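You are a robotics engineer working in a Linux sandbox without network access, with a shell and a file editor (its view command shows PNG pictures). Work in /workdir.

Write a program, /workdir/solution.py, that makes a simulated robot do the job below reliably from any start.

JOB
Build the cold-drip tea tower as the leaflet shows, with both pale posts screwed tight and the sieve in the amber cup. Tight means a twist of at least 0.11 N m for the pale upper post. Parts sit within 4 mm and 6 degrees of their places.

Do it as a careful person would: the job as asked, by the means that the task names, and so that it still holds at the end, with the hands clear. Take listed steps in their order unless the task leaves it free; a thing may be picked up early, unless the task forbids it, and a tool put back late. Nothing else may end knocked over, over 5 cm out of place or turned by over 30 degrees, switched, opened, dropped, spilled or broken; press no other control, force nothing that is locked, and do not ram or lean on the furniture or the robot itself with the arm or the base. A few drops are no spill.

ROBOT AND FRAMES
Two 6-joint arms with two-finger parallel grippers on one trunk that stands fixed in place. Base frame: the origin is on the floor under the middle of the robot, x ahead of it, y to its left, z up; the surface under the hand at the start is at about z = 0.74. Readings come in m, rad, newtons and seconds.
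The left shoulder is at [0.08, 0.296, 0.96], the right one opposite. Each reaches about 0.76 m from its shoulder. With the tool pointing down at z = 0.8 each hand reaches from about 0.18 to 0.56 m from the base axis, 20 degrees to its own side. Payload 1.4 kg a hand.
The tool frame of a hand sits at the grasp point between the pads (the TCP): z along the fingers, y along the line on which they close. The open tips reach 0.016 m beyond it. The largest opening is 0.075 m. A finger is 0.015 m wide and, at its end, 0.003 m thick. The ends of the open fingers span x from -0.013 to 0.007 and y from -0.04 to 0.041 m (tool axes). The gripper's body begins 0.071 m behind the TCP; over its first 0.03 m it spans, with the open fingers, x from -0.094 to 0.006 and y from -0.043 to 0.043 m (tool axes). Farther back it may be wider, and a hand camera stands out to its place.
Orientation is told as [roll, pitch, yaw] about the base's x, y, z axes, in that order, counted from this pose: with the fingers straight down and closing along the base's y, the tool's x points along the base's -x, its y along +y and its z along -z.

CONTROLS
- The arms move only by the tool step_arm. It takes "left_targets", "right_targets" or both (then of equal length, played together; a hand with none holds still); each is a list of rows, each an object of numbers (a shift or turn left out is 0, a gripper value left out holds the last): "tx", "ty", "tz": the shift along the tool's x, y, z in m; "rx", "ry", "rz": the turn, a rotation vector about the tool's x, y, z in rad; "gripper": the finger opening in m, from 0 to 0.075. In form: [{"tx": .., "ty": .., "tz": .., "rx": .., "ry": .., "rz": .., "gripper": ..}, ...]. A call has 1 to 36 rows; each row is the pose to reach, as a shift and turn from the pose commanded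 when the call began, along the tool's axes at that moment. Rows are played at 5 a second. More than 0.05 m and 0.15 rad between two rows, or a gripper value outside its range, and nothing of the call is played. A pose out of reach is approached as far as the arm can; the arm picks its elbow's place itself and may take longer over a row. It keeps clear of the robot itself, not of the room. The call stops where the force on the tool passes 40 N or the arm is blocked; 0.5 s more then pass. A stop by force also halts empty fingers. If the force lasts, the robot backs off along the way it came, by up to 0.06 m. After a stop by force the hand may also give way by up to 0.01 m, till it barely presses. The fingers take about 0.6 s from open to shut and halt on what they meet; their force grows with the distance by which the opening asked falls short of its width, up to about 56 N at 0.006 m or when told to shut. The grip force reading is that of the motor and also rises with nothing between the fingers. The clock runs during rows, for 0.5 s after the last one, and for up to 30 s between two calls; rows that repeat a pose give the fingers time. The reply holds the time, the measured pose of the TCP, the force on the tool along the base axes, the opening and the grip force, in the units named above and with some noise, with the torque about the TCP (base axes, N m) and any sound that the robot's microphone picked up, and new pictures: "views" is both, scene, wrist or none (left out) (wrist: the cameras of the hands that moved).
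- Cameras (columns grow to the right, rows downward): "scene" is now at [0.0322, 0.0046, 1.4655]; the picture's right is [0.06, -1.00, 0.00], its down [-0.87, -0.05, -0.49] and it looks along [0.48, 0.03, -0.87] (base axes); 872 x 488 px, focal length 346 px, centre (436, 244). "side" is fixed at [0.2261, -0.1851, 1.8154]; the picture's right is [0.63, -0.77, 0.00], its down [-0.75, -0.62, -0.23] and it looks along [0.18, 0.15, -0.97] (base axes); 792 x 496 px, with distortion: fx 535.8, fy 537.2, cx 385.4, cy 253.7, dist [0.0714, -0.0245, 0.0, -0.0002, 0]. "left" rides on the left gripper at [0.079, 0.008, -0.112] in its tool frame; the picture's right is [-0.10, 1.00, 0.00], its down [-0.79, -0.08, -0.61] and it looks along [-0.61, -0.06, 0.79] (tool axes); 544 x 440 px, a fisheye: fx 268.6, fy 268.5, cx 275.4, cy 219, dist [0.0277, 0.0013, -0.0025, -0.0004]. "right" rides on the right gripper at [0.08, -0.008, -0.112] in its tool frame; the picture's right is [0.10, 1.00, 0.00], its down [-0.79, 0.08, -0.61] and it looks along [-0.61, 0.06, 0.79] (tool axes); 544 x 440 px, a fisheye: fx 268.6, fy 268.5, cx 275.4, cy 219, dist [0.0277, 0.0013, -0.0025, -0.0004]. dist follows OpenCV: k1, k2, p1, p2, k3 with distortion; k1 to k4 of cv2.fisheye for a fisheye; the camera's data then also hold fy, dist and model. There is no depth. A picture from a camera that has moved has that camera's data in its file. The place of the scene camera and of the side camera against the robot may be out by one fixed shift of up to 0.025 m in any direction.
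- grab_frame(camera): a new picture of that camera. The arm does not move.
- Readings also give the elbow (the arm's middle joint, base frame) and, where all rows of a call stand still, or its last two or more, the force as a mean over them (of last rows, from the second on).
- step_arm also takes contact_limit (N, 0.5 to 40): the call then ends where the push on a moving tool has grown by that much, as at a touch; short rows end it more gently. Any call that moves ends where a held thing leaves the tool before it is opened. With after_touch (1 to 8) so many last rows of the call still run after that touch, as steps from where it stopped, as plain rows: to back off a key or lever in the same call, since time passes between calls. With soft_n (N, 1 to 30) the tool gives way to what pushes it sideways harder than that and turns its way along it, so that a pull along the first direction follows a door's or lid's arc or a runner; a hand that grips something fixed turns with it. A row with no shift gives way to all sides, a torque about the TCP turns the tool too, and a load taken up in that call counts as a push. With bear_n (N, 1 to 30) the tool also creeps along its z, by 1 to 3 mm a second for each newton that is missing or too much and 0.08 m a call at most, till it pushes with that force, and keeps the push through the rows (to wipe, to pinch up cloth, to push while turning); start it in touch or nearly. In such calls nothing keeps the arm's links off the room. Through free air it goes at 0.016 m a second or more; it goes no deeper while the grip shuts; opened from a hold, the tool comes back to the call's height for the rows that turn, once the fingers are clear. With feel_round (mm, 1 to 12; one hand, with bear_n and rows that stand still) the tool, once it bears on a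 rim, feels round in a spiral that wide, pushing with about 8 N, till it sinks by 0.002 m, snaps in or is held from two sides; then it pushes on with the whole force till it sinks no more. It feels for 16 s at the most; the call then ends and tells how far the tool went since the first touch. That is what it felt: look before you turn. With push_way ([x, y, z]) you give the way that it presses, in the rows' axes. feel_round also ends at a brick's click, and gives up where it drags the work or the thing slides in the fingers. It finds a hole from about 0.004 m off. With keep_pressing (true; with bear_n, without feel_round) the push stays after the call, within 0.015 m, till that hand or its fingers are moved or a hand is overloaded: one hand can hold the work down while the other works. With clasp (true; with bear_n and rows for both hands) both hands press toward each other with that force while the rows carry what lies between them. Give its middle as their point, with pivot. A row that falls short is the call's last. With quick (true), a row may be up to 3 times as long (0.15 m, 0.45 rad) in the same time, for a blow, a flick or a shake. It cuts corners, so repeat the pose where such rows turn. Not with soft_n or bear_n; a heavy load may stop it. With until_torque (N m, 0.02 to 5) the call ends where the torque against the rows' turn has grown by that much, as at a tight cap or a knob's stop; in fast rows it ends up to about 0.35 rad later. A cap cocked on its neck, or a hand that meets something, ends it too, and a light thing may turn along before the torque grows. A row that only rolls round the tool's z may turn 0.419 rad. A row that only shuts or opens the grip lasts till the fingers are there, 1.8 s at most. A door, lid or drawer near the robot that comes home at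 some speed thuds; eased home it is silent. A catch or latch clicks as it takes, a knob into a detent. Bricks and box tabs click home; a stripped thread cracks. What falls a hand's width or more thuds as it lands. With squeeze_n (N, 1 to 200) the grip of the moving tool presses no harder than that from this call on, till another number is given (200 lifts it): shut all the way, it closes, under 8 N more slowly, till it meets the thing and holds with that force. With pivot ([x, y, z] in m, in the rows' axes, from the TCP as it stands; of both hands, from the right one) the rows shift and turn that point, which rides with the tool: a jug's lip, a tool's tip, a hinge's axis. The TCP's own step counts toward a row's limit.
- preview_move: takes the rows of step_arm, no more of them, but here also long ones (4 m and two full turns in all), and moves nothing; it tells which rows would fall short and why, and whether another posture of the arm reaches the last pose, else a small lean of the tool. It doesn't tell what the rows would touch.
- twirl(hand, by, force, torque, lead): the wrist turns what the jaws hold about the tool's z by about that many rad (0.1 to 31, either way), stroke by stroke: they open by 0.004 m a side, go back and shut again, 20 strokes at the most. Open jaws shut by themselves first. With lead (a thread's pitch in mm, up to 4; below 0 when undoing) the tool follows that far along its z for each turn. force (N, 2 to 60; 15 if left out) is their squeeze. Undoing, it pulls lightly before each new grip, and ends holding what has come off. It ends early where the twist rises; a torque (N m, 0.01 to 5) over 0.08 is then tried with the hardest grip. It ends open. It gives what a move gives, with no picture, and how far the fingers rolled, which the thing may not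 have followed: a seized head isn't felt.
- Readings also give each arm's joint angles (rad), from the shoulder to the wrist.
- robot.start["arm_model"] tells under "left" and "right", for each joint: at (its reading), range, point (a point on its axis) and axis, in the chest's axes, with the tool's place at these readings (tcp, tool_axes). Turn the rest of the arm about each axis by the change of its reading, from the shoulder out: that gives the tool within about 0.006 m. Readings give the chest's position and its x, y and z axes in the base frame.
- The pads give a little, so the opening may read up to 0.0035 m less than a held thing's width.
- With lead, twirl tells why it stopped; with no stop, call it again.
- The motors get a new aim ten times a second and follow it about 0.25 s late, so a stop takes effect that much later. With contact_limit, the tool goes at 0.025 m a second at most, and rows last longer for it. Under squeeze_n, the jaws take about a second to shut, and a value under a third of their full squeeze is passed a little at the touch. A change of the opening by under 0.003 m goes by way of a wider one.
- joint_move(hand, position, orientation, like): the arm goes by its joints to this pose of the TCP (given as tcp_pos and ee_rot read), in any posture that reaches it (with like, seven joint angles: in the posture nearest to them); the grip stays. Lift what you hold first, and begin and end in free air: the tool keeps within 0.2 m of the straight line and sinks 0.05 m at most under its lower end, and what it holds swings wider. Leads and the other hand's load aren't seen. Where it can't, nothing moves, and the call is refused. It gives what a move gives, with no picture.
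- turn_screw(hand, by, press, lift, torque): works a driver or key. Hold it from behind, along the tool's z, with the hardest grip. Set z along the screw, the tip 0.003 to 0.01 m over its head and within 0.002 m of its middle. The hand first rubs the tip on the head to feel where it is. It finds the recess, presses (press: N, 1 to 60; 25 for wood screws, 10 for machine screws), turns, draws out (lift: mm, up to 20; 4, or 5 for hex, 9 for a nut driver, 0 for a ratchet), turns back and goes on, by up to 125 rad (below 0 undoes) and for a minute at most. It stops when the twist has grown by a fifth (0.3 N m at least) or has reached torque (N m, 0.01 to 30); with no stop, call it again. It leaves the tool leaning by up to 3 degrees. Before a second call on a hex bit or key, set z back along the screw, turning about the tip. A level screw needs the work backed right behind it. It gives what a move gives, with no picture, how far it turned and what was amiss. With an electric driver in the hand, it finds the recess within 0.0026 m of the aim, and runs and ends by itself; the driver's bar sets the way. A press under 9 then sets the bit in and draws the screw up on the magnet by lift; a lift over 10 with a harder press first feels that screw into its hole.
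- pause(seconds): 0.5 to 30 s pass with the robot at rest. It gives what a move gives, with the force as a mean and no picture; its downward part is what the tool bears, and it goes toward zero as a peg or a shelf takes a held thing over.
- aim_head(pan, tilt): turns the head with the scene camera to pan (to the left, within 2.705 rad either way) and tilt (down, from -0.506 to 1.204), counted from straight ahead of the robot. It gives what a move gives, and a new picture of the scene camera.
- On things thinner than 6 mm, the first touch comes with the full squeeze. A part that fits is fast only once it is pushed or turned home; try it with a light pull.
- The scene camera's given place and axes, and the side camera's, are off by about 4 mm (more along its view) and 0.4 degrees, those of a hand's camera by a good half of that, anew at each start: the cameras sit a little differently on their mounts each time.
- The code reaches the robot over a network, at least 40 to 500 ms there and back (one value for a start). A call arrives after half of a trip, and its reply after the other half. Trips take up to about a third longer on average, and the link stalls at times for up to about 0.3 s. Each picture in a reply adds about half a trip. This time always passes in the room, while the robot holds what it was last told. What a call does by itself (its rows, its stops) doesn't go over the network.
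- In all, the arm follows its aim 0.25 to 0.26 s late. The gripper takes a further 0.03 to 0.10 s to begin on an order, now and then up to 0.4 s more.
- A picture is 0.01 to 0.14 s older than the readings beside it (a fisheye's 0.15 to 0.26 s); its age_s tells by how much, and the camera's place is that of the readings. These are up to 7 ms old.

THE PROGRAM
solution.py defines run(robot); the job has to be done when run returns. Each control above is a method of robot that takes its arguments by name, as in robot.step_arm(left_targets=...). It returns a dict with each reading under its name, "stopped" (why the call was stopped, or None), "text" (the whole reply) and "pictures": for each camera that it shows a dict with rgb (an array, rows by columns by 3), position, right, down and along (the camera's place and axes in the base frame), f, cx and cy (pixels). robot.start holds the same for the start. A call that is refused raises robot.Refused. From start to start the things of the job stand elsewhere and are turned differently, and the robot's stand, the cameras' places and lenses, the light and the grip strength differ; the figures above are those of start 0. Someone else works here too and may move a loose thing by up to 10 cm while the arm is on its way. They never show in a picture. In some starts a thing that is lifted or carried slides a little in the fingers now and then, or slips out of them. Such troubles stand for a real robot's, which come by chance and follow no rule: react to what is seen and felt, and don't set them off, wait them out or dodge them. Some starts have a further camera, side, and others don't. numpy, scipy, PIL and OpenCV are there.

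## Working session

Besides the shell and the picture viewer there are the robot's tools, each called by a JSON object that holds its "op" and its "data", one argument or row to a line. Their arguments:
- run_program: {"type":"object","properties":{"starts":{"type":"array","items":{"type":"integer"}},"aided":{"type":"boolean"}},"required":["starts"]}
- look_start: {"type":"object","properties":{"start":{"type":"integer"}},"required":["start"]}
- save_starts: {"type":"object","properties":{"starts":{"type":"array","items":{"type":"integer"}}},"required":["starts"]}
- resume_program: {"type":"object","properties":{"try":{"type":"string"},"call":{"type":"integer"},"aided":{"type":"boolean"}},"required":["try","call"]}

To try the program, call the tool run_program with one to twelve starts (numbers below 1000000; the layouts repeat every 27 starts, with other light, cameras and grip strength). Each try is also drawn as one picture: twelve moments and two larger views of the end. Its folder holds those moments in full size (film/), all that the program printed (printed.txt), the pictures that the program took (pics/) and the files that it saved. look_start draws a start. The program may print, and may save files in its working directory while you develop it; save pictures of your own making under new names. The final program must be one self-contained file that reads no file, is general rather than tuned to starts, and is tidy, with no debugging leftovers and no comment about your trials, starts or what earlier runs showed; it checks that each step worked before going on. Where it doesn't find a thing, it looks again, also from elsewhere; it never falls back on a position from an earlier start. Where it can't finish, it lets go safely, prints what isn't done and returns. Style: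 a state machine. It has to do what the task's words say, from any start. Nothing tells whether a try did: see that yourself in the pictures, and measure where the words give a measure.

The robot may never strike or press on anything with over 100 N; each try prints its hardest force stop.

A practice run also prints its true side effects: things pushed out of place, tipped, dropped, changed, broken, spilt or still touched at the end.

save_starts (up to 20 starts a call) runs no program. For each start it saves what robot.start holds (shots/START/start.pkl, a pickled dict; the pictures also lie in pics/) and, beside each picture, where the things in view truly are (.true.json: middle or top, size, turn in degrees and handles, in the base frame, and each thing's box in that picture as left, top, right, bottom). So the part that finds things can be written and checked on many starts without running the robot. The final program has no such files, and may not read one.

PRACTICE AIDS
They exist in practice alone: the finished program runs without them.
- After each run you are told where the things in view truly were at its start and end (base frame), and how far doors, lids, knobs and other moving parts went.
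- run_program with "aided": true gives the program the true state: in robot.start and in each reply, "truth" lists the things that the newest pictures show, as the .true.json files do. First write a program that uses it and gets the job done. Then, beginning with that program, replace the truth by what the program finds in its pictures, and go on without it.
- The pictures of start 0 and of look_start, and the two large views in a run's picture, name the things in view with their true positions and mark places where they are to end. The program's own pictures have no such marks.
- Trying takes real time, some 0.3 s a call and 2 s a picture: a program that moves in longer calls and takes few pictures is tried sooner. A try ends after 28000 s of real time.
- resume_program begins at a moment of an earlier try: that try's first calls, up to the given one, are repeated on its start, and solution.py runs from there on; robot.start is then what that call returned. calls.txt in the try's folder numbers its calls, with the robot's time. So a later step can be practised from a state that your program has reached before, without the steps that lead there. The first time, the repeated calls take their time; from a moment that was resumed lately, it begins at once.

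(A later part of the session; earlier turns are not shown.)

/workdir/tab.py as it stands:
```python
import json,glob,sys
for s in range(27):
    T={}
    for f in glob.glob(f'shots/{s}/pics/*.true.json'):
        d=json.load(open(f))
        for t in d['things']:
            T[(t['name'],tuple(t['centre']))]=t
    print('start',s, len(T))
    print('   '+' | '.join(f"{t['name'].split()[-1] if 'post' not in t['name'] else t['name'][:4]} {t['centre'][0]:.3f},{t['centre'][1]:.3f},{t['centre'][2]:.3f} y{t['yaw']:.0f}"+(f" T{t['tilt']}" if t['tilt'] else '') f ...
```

View /workdir/runs/003_start2/pics/000_side.png

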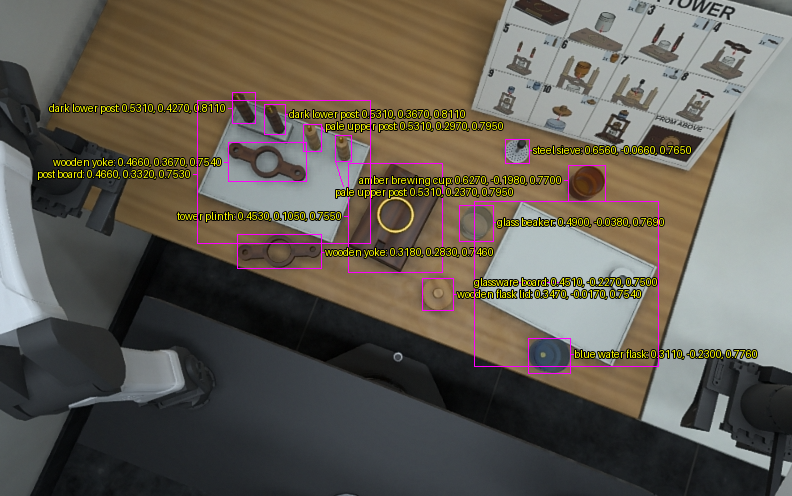

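```bash
cd /workdir; cat > kin0.py <<'E'
import numpy as np,pickle
from scipy.spatial.transform import Rotation as Rot
np.set_printoptions(precision=4,suppress=True,linewidth=160)
def fk(m,q):
    R=np.eye(3);t=np.zeros(3);pts=[];axs=[]
    for a,p,ax,qi in zip(m['at'],m['point'],m['axis'],q):
        p=np.array(p);ax=np.array(ax)
        pts.append(R@p+t);axs.append(R@ax)
        if np.linalg.norm(ax)<.5: continue
        Ri=Rot.from_rotvec(ax/np.linalg.norm(ax)*(qi-a)).as_matrix()
        t=t+R@(p-Ri@p);R=R@Ri
    return R@np.array(m['tcp'])+t,R@np.array(m['tool_axes']).T,np.array(pts),np.array(axs)
if __name__=='__main__':
  for s in [0,5]:
    d=pickle.load(open(f'shots/{s}/start.pkl','rb'))
    for h in ['left','right']:
        m=d['arm_model'][h]
        p,R,pts,axs=fk(m,[0,0,0,np.pi/2,np.pi/2,np.pi/2,0])
        print(h,p);print(R);print(np.c_[pts,axs])
E
python3 kin0.py
```

```text
left [0.281  0.3    0.0838]
[[-1.      0.0001  0.0002]
 [ 0.      1.      0.0001]
 [-0.0002  0.     -1.    ]]
[[ 0.06    0.3    -0.0409  0.      0.     -1.    ]
 [ 0.08    0.3     0.     -0.0001  1.      0.    ]
 [ 0.08    0.3     0.      0.      0.      0.    ]
 [ 0.0799  0.3     0.264  -0.0001  1.      0.    ]
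 [ 0.3249  0.3     0.3241 -0.0001  1.     -0.    ]
 [ 0.3645  0.3     0.25    1.      0.      0.0002]
 [ 0.325   0.3     0.2148 -0.0002 -0.0001  1.    ]]
right [ 0.281  -0.3     0.0837]
[[-1.     -0.     -0.    ]
 [ 0.      1.     -0.    ]
 [ 0.0001  0.     -1.    ]]
[[ 0.06   -0.3    -0.0409  0.      0.      1.    ]
 [ 0.08   -0.2999  0.      0.0001  1.      0.    ]
 [ 0.08   -0.2999  0.      0.      0.      0.    ]
 [ 0.08   -0.3     0.2639  0.0001  1.      0.    ]
 [ 0.325  -0.3     0.324   0.0001  1.     -0.    ]
 [ 0.3645 -0.3     0.2499 -1.      0.0001  0.    ]
 [ 0.325  -0.3001  0.2147 -0.     -0.     -1.    ]]
left [0.281  0.3    0.0837]
[[-1.     -0.     -0.    ]
 [-0.0001  1.      0.0001]
 [ 0.      0.0001 -1.    ]]
[[ 0.06    0.3    -0.0409  0.      0.     -1.    ]
 [ 0.08    0.3     0.     -0.      1.      0.    ]
 [ 0.08    0.3     0.      0.      0.      0.    ]
 [ 0.08    0.3     0.264  -0.      1.      0.    ]
 [ 0.325   0.3     0.324  -0.      1.     -0.    ]
 [ 0.3645  0.3001  0.25    1.      0.     -0.    ]
 [ 0.325   0.3     0.2147  0.     -0.0001  1.    ]]
right [ 0.281  -0.3     0.0837]
[[-1.     -0.      0.0001]
 [-0.      1.     -0.    ]
 [-0.0001 -0.0001 -1.    ]]
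[[ 0.06   -0.3    -0.0409  0.      0.      1.    ]
 [ 0.08   -0.3     0.     -0.      1.      0.    ]
 [ 0.08   -0.3     0.      0.      0.      0.    ]
 [ 0.08   -0.3     0.264  -0.      1.      0.    ]
 [ 0.3249 -0.3     0.324  -0.      1.      0.    ]
 [ 0.3645 -0.3     0.25   -1.      0.0001 -0.    ]
 [ 0.325  -0.3001  0.2147  0.0001 -0.     -1.    ]]
```

```bash
cd /workdir; cat > solution.py <<'E'
import numpy as np, os, sys, time, pickle
from scipy.spatial.transform import Rotation as Rot
def run(robot):
    print(os.getcwd(), os.listdir('.'), os.path.exists('/workdir/kin0.py'), os.cpu_count())
    print([a for a in dir(robot) if not a.startswith('_')])
    print(robot.start.keys())
    print(robot.start.get('truth'))
    t=time.time(); a=np.random.rand(1000,1000); a@a; print('mm',time.time()-t)
    def jm(h,p,o):
        try:
            r=robot.joint_move(hand=h,position=p,orientation=o)
            print(r['text'])
        except robot.Refused as e: print('refused',e)
    def g(c):
        r=robot.grab_frame(camera=c); print(r.keys()); print(r['text']); return r
    jm('left',[0.40,0.105,0.86],[0,0,0]); g('left')
    jm('left',[0.44,0.105,0.81],[0,-0.3,0]); g('left')
    jm('left',[0.35,0.3,0.92],[0,-0.3,0]); 
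    jm('left',[0.48,0.39,0.82],[0,-0.7,0]); g('left')
    jm('left',[0.48,0.27,0.82],[0,-0.7,0]); g('left')
    jm('left',[0.34,0.283,0.80],[0,0,0]); g('left')
    jm('left',[0.30,0.4,0.96],[0,0,0]); 
    jm('right',[0.33,-0.23,0.88],[0,0,0]); g('right')
    jm('right',[0.36,-0.017,0.83],[0,0,0]); g('right')
    jm('right',[0.46,-0.038,0.84],[0,-0.4,0]); g('right')
    jm('right',[0.58,-0.2,0.83],[0,-0.9,0]); g('right')
    jm('right',[0.61,-0.07,0.83],[0,-0.9,0]); g('right')
    jm('right',[0.62,-0.14,0.95],[0,-1.0,0]); g('right')
    r=robot.preview_move(right_targets=[{'tz':0.3}]); print(r)
E
```

```text
(no output)
```

{"op": "run_program", "data": {
  "starts": [2],
  "aided": true
}}

```text
start 2: the program ran to its end; ended at 23 s after 25 calls; force stops 0; side effects: none; picture: runs/004_start2/film.png
truly, at the start (base frame, m): tower plinth middle [0.453, 0.105, 0.755], turned -6.0 degrees; dark lower post middle [0.531, 0.427, 0.811], turned -90.0 degrees; dark lower post middle [0.531, 0.367, 0.811], turned -90.0 degrees; wooden yoke middle [0.318, 0.283, 0.746], turned -67.0 degrees; wooden yoke middle [0.466, 0.367, 0.754], turned -90.0 degrees; glass beaker middle [0.49, -0.038, 0.769], turned 168.0 degrees; amber brewing cup middle [0.627, -0.198, 0.77], turned 14.0 degrees; steel sieve middle [0.656, -0.066, 0.765], turned 5.0 degrees; blue water flask middle [0.311, -0.23, 0.776], turned 30.0 degrees; wooden flask lid middle [0.347, -0.017, 0.754], turned -136.0 degrees; pale upper post middle [0.531, 0.297, 0.795], turned 90.0 degrees; pale upper post middle [0.531, 0.237, 0.795], turned 90.0 degrees; glassware board middle [0.451, -0.227, 0.75], turned -97.0 degrees; post board middle [0.466, 0.332, 0.753], turned -90.0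 degrees
truly, at the end (base frame, m): tower plinth middle [0.453, 0.105, 0.755], turned -6.0 degrees; dark lower post middle [0.531, 0.427, 0.811], turned -90.0 degrees; dark lower post middle [0.531, 0.367, 0.811], turned -90.0 degrees; wooden yoke middle [0.318, 0.283, 0.746], turned -67.0 degrees; wooden yoke middle [0.466, 0.367, 0.754], turned -90.0 degrees; glass beaker middle [0.661, 0.019, 0.767], turned -146.0 degrees; amber brewing cup middle [0.627, -0.198, 0.77], turned 14.0 degrees; steel sieve middle [0.656, -0.066, 0.765], turned 5.0 degrees; blue water flask middle [0.311, -0.23, 0.776], turned 30.0 degrees; wooden flask lid middle [0.347, -0.017, 0.754], turned -136.0 degrees; pale upper post middle [0.531, 0.297, 0.795], turned 90.0 degrees; pale upper post middle [0.531, 0.237, 0.795], turned 90.0 degrees; tower leaflet middle [0.812, -0.16, 0.873], turned -86.0 degrees; glassware board middle [0.451, -0.227, 0.75], turned -97.0 degrees; post board middle [0.466, 0.332, 0.753], turned -90.0 degrees
 'text': 'right hand would fall short: row 1 (row 1: the arm is stretched; short by 0.15 m and 0.0 rad; no clear posture reaches the last pose from here)', 'right hand would fall short': 'row 1 (row 1: the arm is stretched; short by 0.15 m and 0.0 rad; no clear posture reaches the last pose from here)', 'truth': [{'name': 'tower plinth', 'centre': [0.453, 0.105, 0.755], 'size': [0.176, 0.11, 0.03], 'yaw': -6.0, 'tilt': 0, 'foot_top_z': [0.74, 0.77]}, {'name': 'dark lower post', 'centre': [0.531, 0.427, 0.811], 'size': [0.021, 0.021, 0.121], 'yaw': -90.0, 'tilt': 0, 'foot_top_z': [0.75, 0.871]}, {'name': 'dark lower post', 'centre': [0.531, 0.367, 0.811], 'size': [0.021, 0.021, 0.121], 'yaw': -90.0, 'tilt': 0, 'foot_top_z': [0.75, 0.871]}, {'name': 'wooden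 yoke', 'centre': [0.318, 0.283, 0.746], 'size': [0.151, 0.059, 0.012], 'yaw': -67.0, 'tilt': 0, 'foot_top_z': [0.74, 0.752]}, {'name': 'wooden yoke', 'centre': [0.466, 0.367, 0.754], 'size': [0.151, 0.059, 0.012], 'yaw': -90.0, 'tilt': 0, 'foot_top_z': [0.748, 0.76]}, {'name': 'glass beaker', 'centre': [0.661, 0.019, 0.767], 'size': [0.054, 0.054, 0.058], 'yaw': -146.0, 'tilt': 90, 'foot_top_z': [0.729, 0.806]}, {'name': 'amber brewing cup', 'centre': [0.627, -0.198, 0.77], 'size': [0.053, 0.053, 0.06], 'yaw': 14.0, 'tilt': 0, 'foot_top_z': [0.74, 0.8]}, {'name': 'steel sieve', 'centre': [0.656, -0.066, 0.765], 'size': [0.046, 0.046, 0.05], 'yaw': 5.0, 'tilt': 0, 'foot_top_z': [0.74, 0.79]}, {'name': 'blue water flask', 'centre': [0.311, -0.23, 0.776], 'size': [0.057, 0.057, 0.073], 'yaw': 30.0, 'tilt': 0, 'foot_top_z': [0.74, 0.813]}, {'name': 'wooden flask lid', 'centre': [0.347, -0.017, 0.754], 'size': [0.058, 0.058, 0.028], 'yaw': -136.0, 'tilt': 0, 'foot_top_z': [0.74, 0.768]}, {'name': 'pale upper post', 'centre': [0.531, 0.297, 0.795], 'size': [0.021, 0.021, 0.094], 'yaw': 90.0, 'tilt': 0, 'foot_top_z': [0.748, 0.842]}, {'name': 'pale upper post', 'centre': [0.531, 0.237, 0.795], 'size': [0.021, 0.021, 0.094], 'yaw': 90.0, 'tilt': 0, 'foot_top_z': [0.748, 0.842]}, {'name': 'tower leaflet', 'centre': [0.812, -0.16, 0.873], 'size': [0.42, 0.193, 0.265], 'yaw': -86.0, 'tilt': 0, 'foot_top_z': [0.74, 1.005]}, {'name': 'glassware board', 'centre': [0.451, -0.227, 0.75], 'size': [0.27, 0.2, 0.02], 'yaw': -97.0, 'tilt': 0, 'foot_top_z': [0.74, 0.76]}, {'name': 'post board', 'centre': [0.466, 0.332, 0.753], 'size': [0.27, 0.2, 0.027], 'yaw': -90.0, 'tilt': 0, 'foot_top_z': [0.74, 0.767]}], 'pictures': {}}
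```

```bash
cd /workdir; ls -R runs/004_start2; cut -c1-400 runs/004_start2/printed.txt | head -70; cat runs/004_start2/calls.txt
```

```text
runs/004_start2:
calls.txt
film
film.png
pics
printed.txt
solution.py

runs/004_start2/film:
00_0s.png
01_0s.png
02_5s.png
03_5s.png
04_12s.png
05_12s.png
06_17s.png
07_17s.png
08_23s.png
09_23s.png
10_23s.png
11_23s.png

runs/004_start2/pics:
000_left.json
000_left.png
000_right.json
000_right.png
000_scene.json
000_scene.png
000_side.json
000_side.png
002_left.json
002_left.png
004_left.json
004_left.png
008_left.json
008_left.png
010_left.json
010_left.png
012_left.json
012_left.png
016_right.json
016_right.png
018_right.json
018_right.png
020_right.json
020_right.png
023_right.json
023_right.png
025_right.json
025_right.png
027_right.json
027_right.png
/workdir/runs/004_start2 ['.link', 'solution.py', 'printed.txt', 'pics'] True 2
['Refused', 'start']
dict_keys(['stopped', 'text', 'time_s', 'left_tcp_pos', 'left_ee_rot', 'left_wrist_force', 'left_ft_torque', 'left_finger_gap', 'left_grip_force', 'left_joint angles', 'left_elbow', 'right_tcp_pos', 'right_ee_rot', 'right_wrist_force', 'right_ft_torque', 'right_finger_gap', 'right_grip_force', 'right_joint angles', 'right_elbow', 'chest position', 'chest axes', 'head pan, tilt', 'truth', 'pictures
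[{'name': 'tower plinth', 'centre': [0.453, 0.105, 0.755], 'size': [0.176, 0.11, 0.03], 'yaw': -6.0, 'tilt': 0, 'foot_top_z': [0.74, 0.77]}, {'name': 'dark lower post', 'centre': [0.531, 0.427, 0.811], 'size': [0.021, 0.021, 0.121], 'yaw': -90.0, 'tilt': 0, 'foot_top_z': [0.75, 0.871]}, {'name': 'dark lower post', 'centre': [0.531, 0.367, 0.811], 'size': [0.021, 0.021, 0.121], 'yaw': -90.0, 'tilt'
mm 0.040488481521606445
time_s: 1.7
left_tcp_pos: [0.3973, 0.1072, 0.8617]
left_ee_rot: [0.002, 0.007, -0.03]
left_wrist_force: [-3.1, 2.2, -0.2]
left_ft_torque: [-0.01, 0.04, -0.01]
left_finger_gap: 0.0748
left_grip_force: 0.1
left_joint angles: [0.469, 0.679, 0.0, 1.389, 1.082, 1.569, 0.44]
left_elbow: [0.225, 0.219, 1.1678]
right_tcp_pos: [0.2758, -0.4331, 0.9632]
right_ee_rot: [-0.002, 0.013, -0.007]
right_wrist_force: [-0.6, 0.0, -0.8]
right_ft_torque: [0.03, 0.02, 0.01]
right_finger_gap: 0.0749
right_grip_force: 0.0
right_joint angles: [-0.469, 0.087, 0.0, 1.803, 1.262, 1.578, -0.463]
right_elbow: [0.0982, -0.3227, 1.2226]
chest position: [-0.0, -0.0001, 0.96]
chest axes: [[1.0, -0.0001, 0.0], [0.0001, 1.0, 0.0], [0.0, 0.0, 1.0]]
head pan, tilt: [0.045, 0.949]
dict_keys(['stopped', 'text', 'taken', 'truth', 'pictures'])
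taken
time_s: 3.2
left_tcp_pos: [0.4277, 0.1086, 0.8071]
left_ee_rot: [0.011, -0.241, -0.005]
left_wrist_force: [4.3, -1.0, -1.5]
left_ft_torque: [0.0, 0.08, -0.02]
left_finger_gap: 0.0748
left_grip_force: 0.2
left_joint angles: [0.48, 0.651, 0.0, 1.648, 0.632, 1.689, 0.464]
left_elbow: [0.2205, 0.2134, 1.171]
right_tcp_pos: [0.2758, -0.433, 0.9632]
right_ee_rot: [-0.002, 0.013, -0.009]
right_wrist_force: [-0.1, -0.3, 0.2]
right_ft_torque: [0.01, 0.01, -0.01]
right_finger_gap: 0.0749
right_grip_force: 0.1
right_joint angles: [-0.469, 0.087, 0.0, 1.803, 1.262, 1.578, -0.463]
right_elbow: [0.0961, -0.3206, 1.2257]
chest position: [-0.0, 0.0, 0.96]
chest axes: [[1.0, 0.0, 0.0], [0.0, 1.0, 0.0], [0.0, 0.0, 1.0]]
head pan, tilt: [0.045, 0.949]
dict_keys(['stopped', 'text', 'taken', 'truth', 'pictures'])
taken
time_s: 5.2
left_tcp_pos: [0.3538, 0.301, 0.9196]
left_ee_rot: [0.009, -0.307, 0.026]
left_wrist_force: [2.6, -0.5, 1.1]
left_ft_torque: [0.03, -0.03, 0.02]
left_finger_gap: 0.0748
left_grip_force: 0.1
left_joint angles: [0.003, -0.003, 0.0, 2.063, 0.775, 1.59, 0.028]
left_elbow: [0.0803, 0.2975, 1.2251]
right_tcp_pos: [0.2759, -0.4329, 0.9632]
right_ee_rot: [-0.002, 0.013, -0.007]
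right_wrist_force: [-0.5, -0.4, 0.2]
right_ft_torque: [0.01, -0.03, 0.02]
right_finger_gap: 0.0749
right_grip_force: 0.0
right_joint angles: [-0.469, 0.087, 0.0, 1.803, 1.262, 1.578, -0.463]
right_elbow: [0.0961, -0.3206, 1.2257]
chest position: [-0.0, 0.0, 0.96]
chest axes: [[1.0, 0.0001, 0.0], [-0.0001, 1.0, 0.0], [0.0, 0.0, 1.0]]
head pan, tilt: [0.045, 0.949]
time_s: 6.5
1 1.7 s joint_move
2 2.0 s grab_frame
3 3.2 s joint_move
4 3.6 s grab_frame
5 5.2 s joint_move
6 6.5 s joint_move
7 6.8 s grab_frame
8 8.1 s joint_move
9 8.4 s grab_frame
10 9.8 s joint_move
11 10.1 s grab_frame
12 11.5 s joint_move
13 13.0 s joint_move
14 13.4 s grab_frame
15 14.9 s joint_move
16 15.3 s grab_frame
17 16.6 s joint_move
18 16.9 s grab_frame
19 18.4 s joint_move
20 18.6 s grab_frame
21 20.1 s joint_move
22 20.4 s grab_frame
23 21.8 s joint_move
24 22.1 s grab_frame
25 22.5 s preview_move
```

View /workdir/runs/004_start2/film.png

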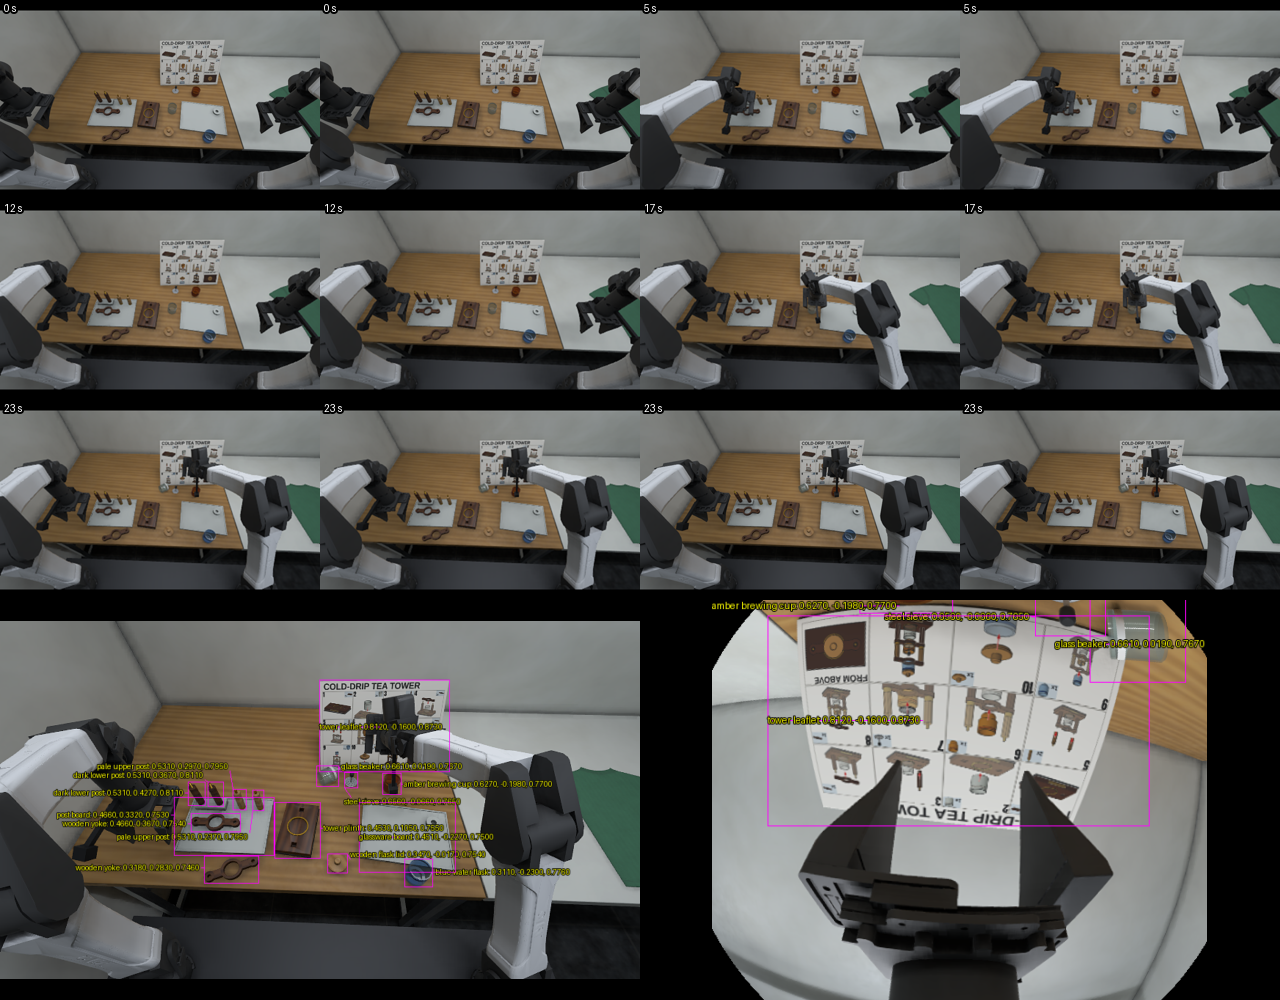

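```bash
cd /workdir; cat > mont.py <<'E'
import sys
from PIL import Image,ImageDraw
def mont(files,out,cols=3,scale=1.0,crop=None,rot=False):
    ims=[]
    for f in files:
        im=Image.open(f).convert('RGB')
        if crop: im=im.crop(crop)
        if rot: im=im.rotate(180)
        im=im.resize((int(im.width*scale),int(im.height*scale)),Image.LANCZOS)
        ImageDraw.Draw(im).text((2,2),f.split('/')[-1],fill=(255,255,0))
        ims.append(im)
    w=max(i.width for i in ims);h=max(i.height for i in ims)
    W=Image.new('RGB',(w*min(cols,len(ims)),h*((len(ims)+cols-1)//cols)))
    for i,im in enumerate(ims): W.paste(im,((i%cols)*w,(i//cols)*h))
    W.save(out)
if __name__=='__main__':
    import argparse
    a=argparse.ArgumentParser();a.add_argument('out');a.add_argument('files',nargs='+');a.add_argument('-c',type=int,default=3);a.add_argument('-s',type=float,default=1);a.add_argument('--crop');a.add_argument('-r',action='store_true')
    a=a.parse_args()
    mont(a.files,a.out,a.c,a.s,tuple(map(int,a.crop.split(','))) if a.crop else None,a.r)
E
P=runs/004_start2/pics; python3 mont.py tmp/m.png $P/002_left.png $P/004_left.png $P/008_left.png $P/010_left.png $P/012_left.png $P/016_right.png -c 3 -s 1.4 --crop 60,0,490,330 -r;  python3 mont.py tmp/m2.png $P/018_right.png $P/020_right.png $P/023_right.png $P/025_right.png  -c 2 -s 1.6 --crop 60,0,490,330 -r
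```

```text
(no output)
```

View /workdir/tmp/m.png

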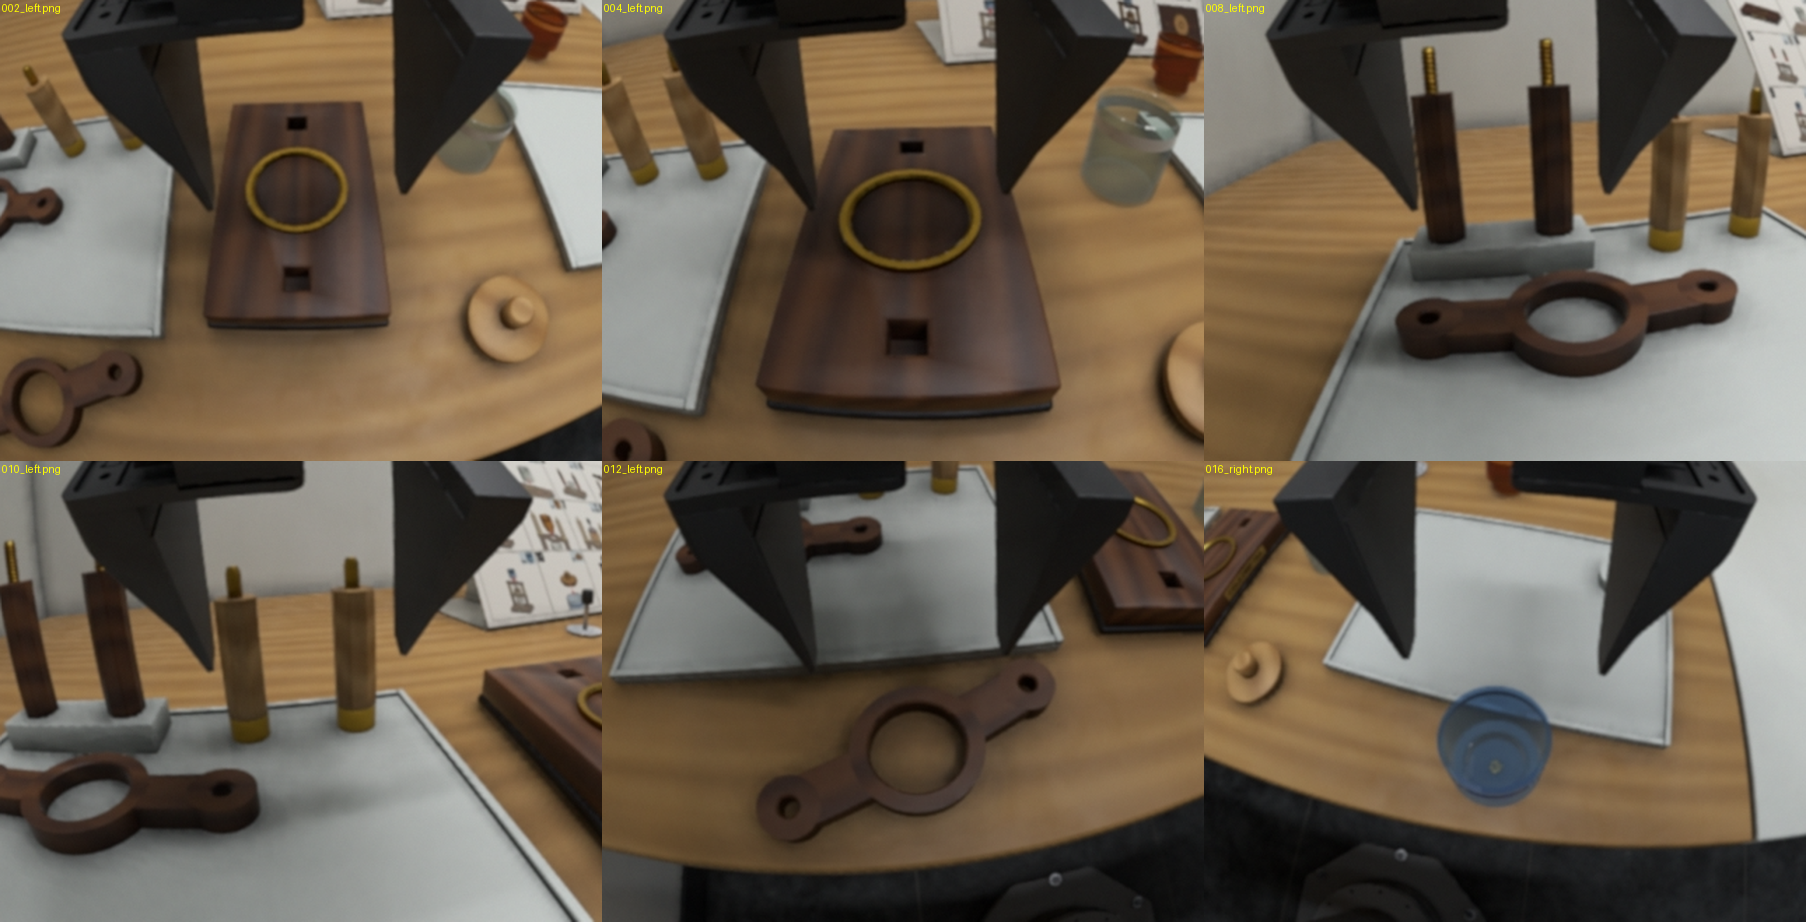

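View /workdir/tmp/m2.png

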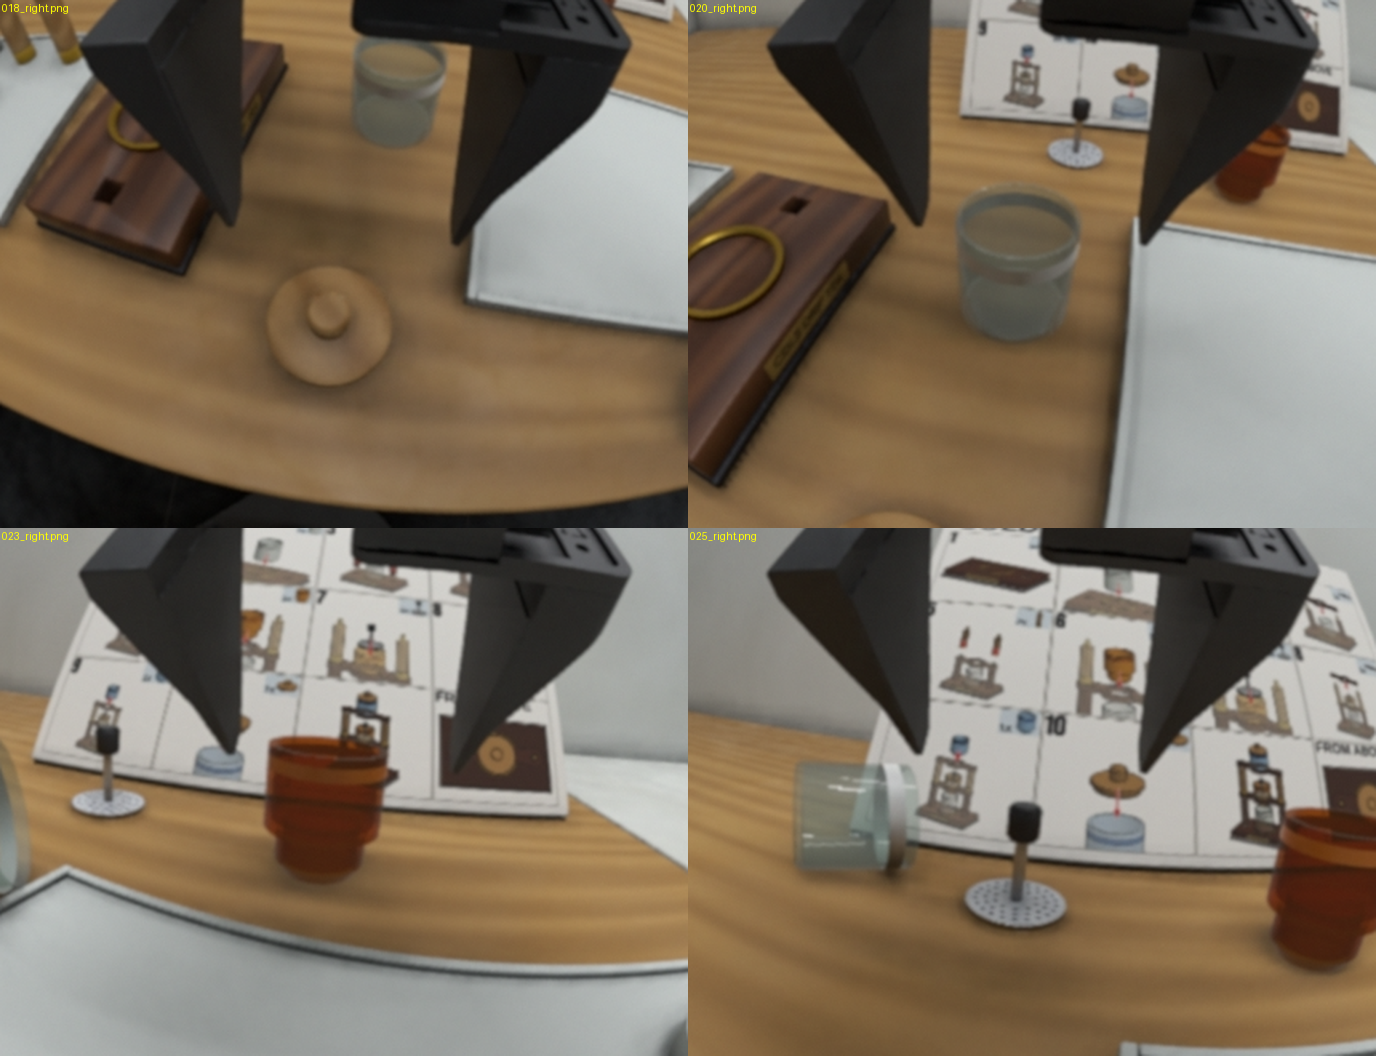

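```bash
cd /workdir; mkdir -p src
cat > src/kin.py <<'E'
import numpy as np
from scipy.spatial.transform import Rotation
DOWN = np.diag([-1.0, 1.0, -1.0])
SIDE = {"left": 1.0, "right": -1.0}
UPPER, FORE, FORE_BEND = 0.264, np.hypot(0.245, 0.06), np.arctan2(0.06, 0.245)
def rot(axis, a):
    a = np.asarray(a, float)
    c, s = np.cos(a), np.sin(a)
    R = np.zeros(a.shape + (3, 3))
    i, j = (axis + 1) % 3, (axis + 2) % 3
    R[..., axis, axis] = 1
    R[..., i, i], R[..., j, j], R[..., i, j], R[..., j, i] = c, c, -s, s
    return R
def pose(R, p):
    R = np.asarray(R, float); p = np.asarray(p, float)
    T = np.zeros(np.broadcast_shapes(R.shape[:-2], p.shape[:-1]) + (4, 4))
    T[..., :3, :3], T[..., :3, 3], T[..., 3, 3] = R, p, 1
    return T
def inv(T):
    Rt = np.swapaxes(T[..., :3, :3], -1, -2)
    return pose(Rt, -(Rt @ T[..., :3, 3:])[..., 0])
def rpy_pose(p, rpy):
    return pose(Rotation.from_euler('xyz', rpy).as_matrix() @ DOWN, p)
def read_pose(r, h):
    return rpy_pose(r[h + '_tcp_pos'], r[h + '_ee_rot'])
def ik(h, T):
    R, p = T[..., :3, :3], T[..., :3, 3]
    w = p + R @ np.array([-0.044, 0, -0.1663]) - np.array([0.06, 0.3 * SIDE[h], 0.96])
    a1 = np.arctan2(w[..., 1], w[..., 0])
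    M = rot(2, -a1) @ R @ DOWN
    phi = np.arctan2(M[..., 0, 2], M[..., 2, 2])
    a5 = -np.arcsin(np.clip(M[..., 1, 2], -1, 1))
    a6 = np.arctan2(M[..., 1, 0], M[..., 1, 1])
    r = np.hypot(w[..., 0], w[..., 1]) + 0.074 * np.sin(phi) - 0.02
    z = w[..., 2] + 0.074 * np.cos(phi)
    d = np.hypot(r, z)
    c = (d * d - UPPER**2 - FORE**2) / (2 * UPPER * FORE)
    bend = np.arccos(np.where(abs(c) <= 1, c, np.nan))
    a2 = np.arctan2(r, z) - np.arctan2(FORE * np.sin(bend), UPPER + FORE * np.cos(bend))
    a3 = bend + FORE_BEND
    return np.stack([a1, a2, a3, phi - a2 - a3 + np.pi, a5, a6], -1)
def frames(h, q):
    q = np.asarray(q, float)
    steps = [(2, q[..., 0], [0.06, 0.3 * SIDE[h], 0.96]), (1, q[..., 1], [0.02, 0, 0]),
             (1, q[..., 2] - np.pi / 2, [0, 0, UPPER]), (1, q[..., 3] - np.pi / 2, [0.245, 0, 0.06]),
             (0, q[..., 4], [0, 0, -0.074]), (2, q[..., 5], [0, 0, 0])]
    T, out = np.eye(4), []
    for ax, a, p in steps:
        T = T @ pose(rot(ax, a), p)
        out.append(T)
    out.append(T @ pose(DOWN, [-0.044, 0, -0.1663]))
    return out
def fk(h, q):
    return frames(h, q)[-1]
def read_q(r, h):
    j = r[h + '_joint angles']; s = SIDE[h]
    return np.array([-s * j[0], j[1], j[3], j[4], s * (j[5] - np.pi / 2), s * j[6]])
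def diff(A, B):
    D = inv(A) @ B
    return np.r_[D[:3, 3], Rotation.from_matrix(D[:3, :3]).as_rotvec()]
def twist(v):
    return pose(Rotation.from_rotvec(v[3:]).as_matrix(), v[:3])
E
python3 -c "
import sys;sys.path.insert(0,'src')
from kin import *
import pickle
np.set_printoptions(precision=4,suppress=True,linewidth=160)
for s in [0,5,7]:
  d=pickle.load(open(f'shots/{s}/start.pkl','rb'))
  for h in SIDE:
    T=read_pose(d,h);q=read_q(d,h);print(ik(h,T)-q,diff(T,fk(h,q)),diff(T,fk(h,ik(h,T))))
"
cat > solution.py <<'E'
import sys; sys.path.insert(0,'/workdir/src')
from kin import *
import pickle,time
np.set_printoptions(precision=4,suppress=True,linewidth=160)
def run(robot):
    log=[]; t0=time.time()
    for h in ['left','right']:
        s=SIDE[h]
        p=[0.38,0.2*s,0.94]
        r=robot.joint_move(hand=h,position=p,orientation=[0,0,0])
        C=rpy_pose(p,[0,0,0])
        def rec(tag,r): log.append((h,tag,C.copy(),{k:v for k,v in r.items() if k not in('pictures','truth','text')}))
        rec('jm',r)
        def go(Ts,tag,**kw):
            nonlocal C
            rows=[dict(zip(['tx','ty','tz','rx','ry','rz'],map(float,diff(C,T)))) for T in Ts]
            r=robot.step_arm(**{h+'_targets':rows},**kw); C=Ts[-1]; rec(tag,r); return r
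        go([C],'hold'); rec('pause',robot.pause(seconds=1.0)); go([C],'hold')
        for ax in range(3):
            for d in [1]*8+[-1]*12+[1]*4:
                T=C.copy();T[ax,3]+=d*0.002; go([T],f'ax{ax}')
        rng=np.random.default_rng(0)
        for k in range(25):
            T=rpy_pose(np.array(p)+rng.uniform(-1,1,3)*[0.06,0.1,0.02],rng.uniform(-1,1,3)*[.2,.2,.6]+[0,-.25,0])
            v=diff(C,T); n=int(np.ceil(max(np.linalg.norm(v[:3])/.03,np.linalg.norm(v[3:])/.12)))
            go([C@twist(v*(i+1)/n) for i in range(n)],'rand'); go([C,C],'hold')
        robot.joint_move(hand=h,position=[0.28,0.42*s,0.96],orientation=[0,0,0])
    pickle.dump(log,open('log.pkl','wb')); print('real',time.time()-t0)
E
```

```text
[-0.0005 -0.0009 -0.0009  0.0001 -0.0007  0.0005] [ 0.0001  0.0003  0.0005 -0.001   0.0015 -0.    ] [ 0.  0.  0. -0.  0. -0.]
[ 0.0009 -0.0006  0.0005  0.0007  0.0008  0.0001] [-0.0001 -0.0004  0.      0.001  -0.0002  0.001 ] [ 0.  0.  0.  0. -0. -0.]
[-0.0012  0.001   0.0006  0.0006 -0.0001 -0.0008] [-0.0005  0.0001 -0.0004  0.0011 -0.002  -0.002 ] [-0.  0. -0. -0.  0. -0.]
[-0.0004  0.0005  0.0005 -0.0001 -0.0004  0.0013] [ 0.      0.0002 -0.0002 -0.0007 -0.0006  0.001 ] [ 0.  0.  0. -0. -0.  0.]
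[ 0.     -0.0005 -0.0004  0.001  -0.0004 -0.    ] [-0.0002  0.      0.0002 -0.0004 -0.0002 -0.    ] [ 0. -0.  0. -0.  0. -0.]
[ 0.0008 -0.0017  0.0006 -0.0014 -0.0009 -0.0018] [ 0.     -0.0003  0.0004  0.0012  0.0023 -0.001 ] [ 0. -0.  0.  0.  0.  0.]
```

{"op": "run_program", "data": {
  "starts": [2,29]
}}

```text
start 2: the program ran to its end; ended at 316 s after 254 calls; force stops 0; side effects: none; picture: runs/005_start2/film.png
truly, at the start (base frame, m): tower plinth middle [0.453, 0.105, 0.755], turned -6.0 degrees; dark lower post middle [0.531, 0.427, 0.811], turned -90.0 degrees; dark lower post middle [0.531, 0.367, 0.811], turned -90.0 degrees; wooden yoke middle [0.318, 0.283, 0.746], turned -67.0 degrees; wooden yoke middle [0.466, 0.367, 0.754], turned -90.0 degrees; glass beaker middle [0.49, -0.038, 0.769], turned 168.0 degrees; amber brewing cup middle [0.627, -0.198, 0.77], turned 14.0 degrees; steel sieve middle [0.656, -0.066, 0.765], turned 5.0 degrees; blue water flask middle [0.311, -0.23, 0.776], turned 30.0 degrees; wooden flask lid middle [0.347, -0.017, 0.754], turned -136.0 degrees; pale upper post middle [0.531, 0.297, 0.795], turned 90.0 degrees; pale upper post middle [0.531, 0.237, 0.795], turned 90.0 degrees; glassware board middle [0.451, -0.227, 0.75], turned -97.0 degrees; post board middle [0.466, 0.332, 0.753], turned -90.0 degrees
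truly, at the end (base frame, m): tower plinth middle [0.453, 0.105, 0.755], turned -6.0 degrees; dark lower post middle [0.531, 0.427, 0.811], turned -90.0 degrees; dark lower post middle [0.531, 0.367, 0.811], turned -90.0 degrees; wooden yoke middle [0.318, 0.283, 0.746], turned -67.0 degrees; wooden yoke middle [0.466, 0.367, 0.754], turned -90.0 degrees; glass beaker middle [0.49, -0.038, 0.769], turned 168.0 degrees; amber brewing cup middle [0.627, -0.198, 0.77], turned 14.0 degrees; steel sieve middle [0.656, -0.066, 0.765], turned 5.0 degrees; blue water flask middle [0.311, -0.23, 0.776], turned 30.0 degrees; wooden flask lid middle [0.347, -0.017, 0.754], turned -136.0 degrees; pale upper post middle [0.531, 0.297, 0.795], turned 90.0 degrees; pale upper post middle [0.531, 0.237, 0.795], turned 90.0 degrees; post board middle [0.466, 0.332, 0.753], turned -90.0 degrees; glassware board middle [0.451, -0.227, 0.75], turned -97.0 degrees
real 247.55972576141357

start 29: the program ran to its end; ended at 253 s after 254 calls; force stops 0; side effects: none; picture: runs/005_start29/film.png
truly, at the start (base frame, m): tower plinth middle [0.453, 0.105, 0.755], turned -6.0 degrees; dark lower post middle [0.531, 0.427, 0.811], turned -90.0 degrees; dark lower post middle [0.531, 0.367, 0.811], turned -90.0 degrees; wooden yoke middle [0.318, 0.283, 0.746], turned -67.0 degrees; wooden yoke middle [0.466, 0.367, 0.754], turned -90.0 degrees; glass beaker middle [0.49, -0.038, 0.769], turned 168.0 degrees; amber brewing cup middle [0.627, -0.199, 0.77], turned 14.0 degrees; steel sieve middle [0.656, -0.066, 0.765], turned 5.0 degrees; blue water flask middle [0.311, -0.23, 0.776], turned 30.0 degrees; wooden flask lid middle [0.347, -0.017, 0.754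], turned -136.0 degrees; pale upper post middle [0.531, 0.297, 0.795], turned 90.0 degrees; pale upper post middle [0.531, 0.237, 0.795], turned 90.0 degrees; glassware board middle [0.45, -0.227, 0.75], turned -97.0 degrees; post board middle [0.466, 0.332, 0.753], turned -90.0 degrees
truly, at the end (base frame, m): tower plinth middle [0.453, 0.105, 0.755], turned -6.0 degrees; dark lower post middle [0.531, 0.427, 0.811], turned -90.0 degrees; dark lower post middle [0.531, 0.367, 0.811], turned -90.0 degrees; wooden yoke middle [0.318, 0.283, 0.746], turned -67.0 degrees; wooden yoke middle [0.466, 0.367, 0.754], turned -90.0 degrees; glass beaker middle [0.49, -0.038, 0.769], turned 168.0 degrees; amber brewing cup middle [0.627, -0.199, 0.77], turned 14.0 degrees; steel sieve middle [0.656, -0.066, 0.765], turned 5.0 degrees; blue water flask middle [0.311, -0.23, 0.776], turned 30.0 degrees; wooden flask lid middle [0.347, -0.017, 0.754], turned -136.0 degrees; pale upper post middle [0.531, 0.297, 0.795], turned 90.0 degrees; pale upper post middle [0.531, 0.237, 0.795], turned 90.0 degrees; post board middle [0.466, 0.332, 0.753], turned -90.0 degrees; glassware board middle [0.45, -0.227, 0.75], turned -97.0 degrees
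real 213.47406363487244
```

```bash
cd /workdir; ls runs; cat runs/00[56]*/printed.txt
```

```text
003_start2
004_start2
005_start2
005_start29
real 247.55972576141357
real 213.47406363487244
```

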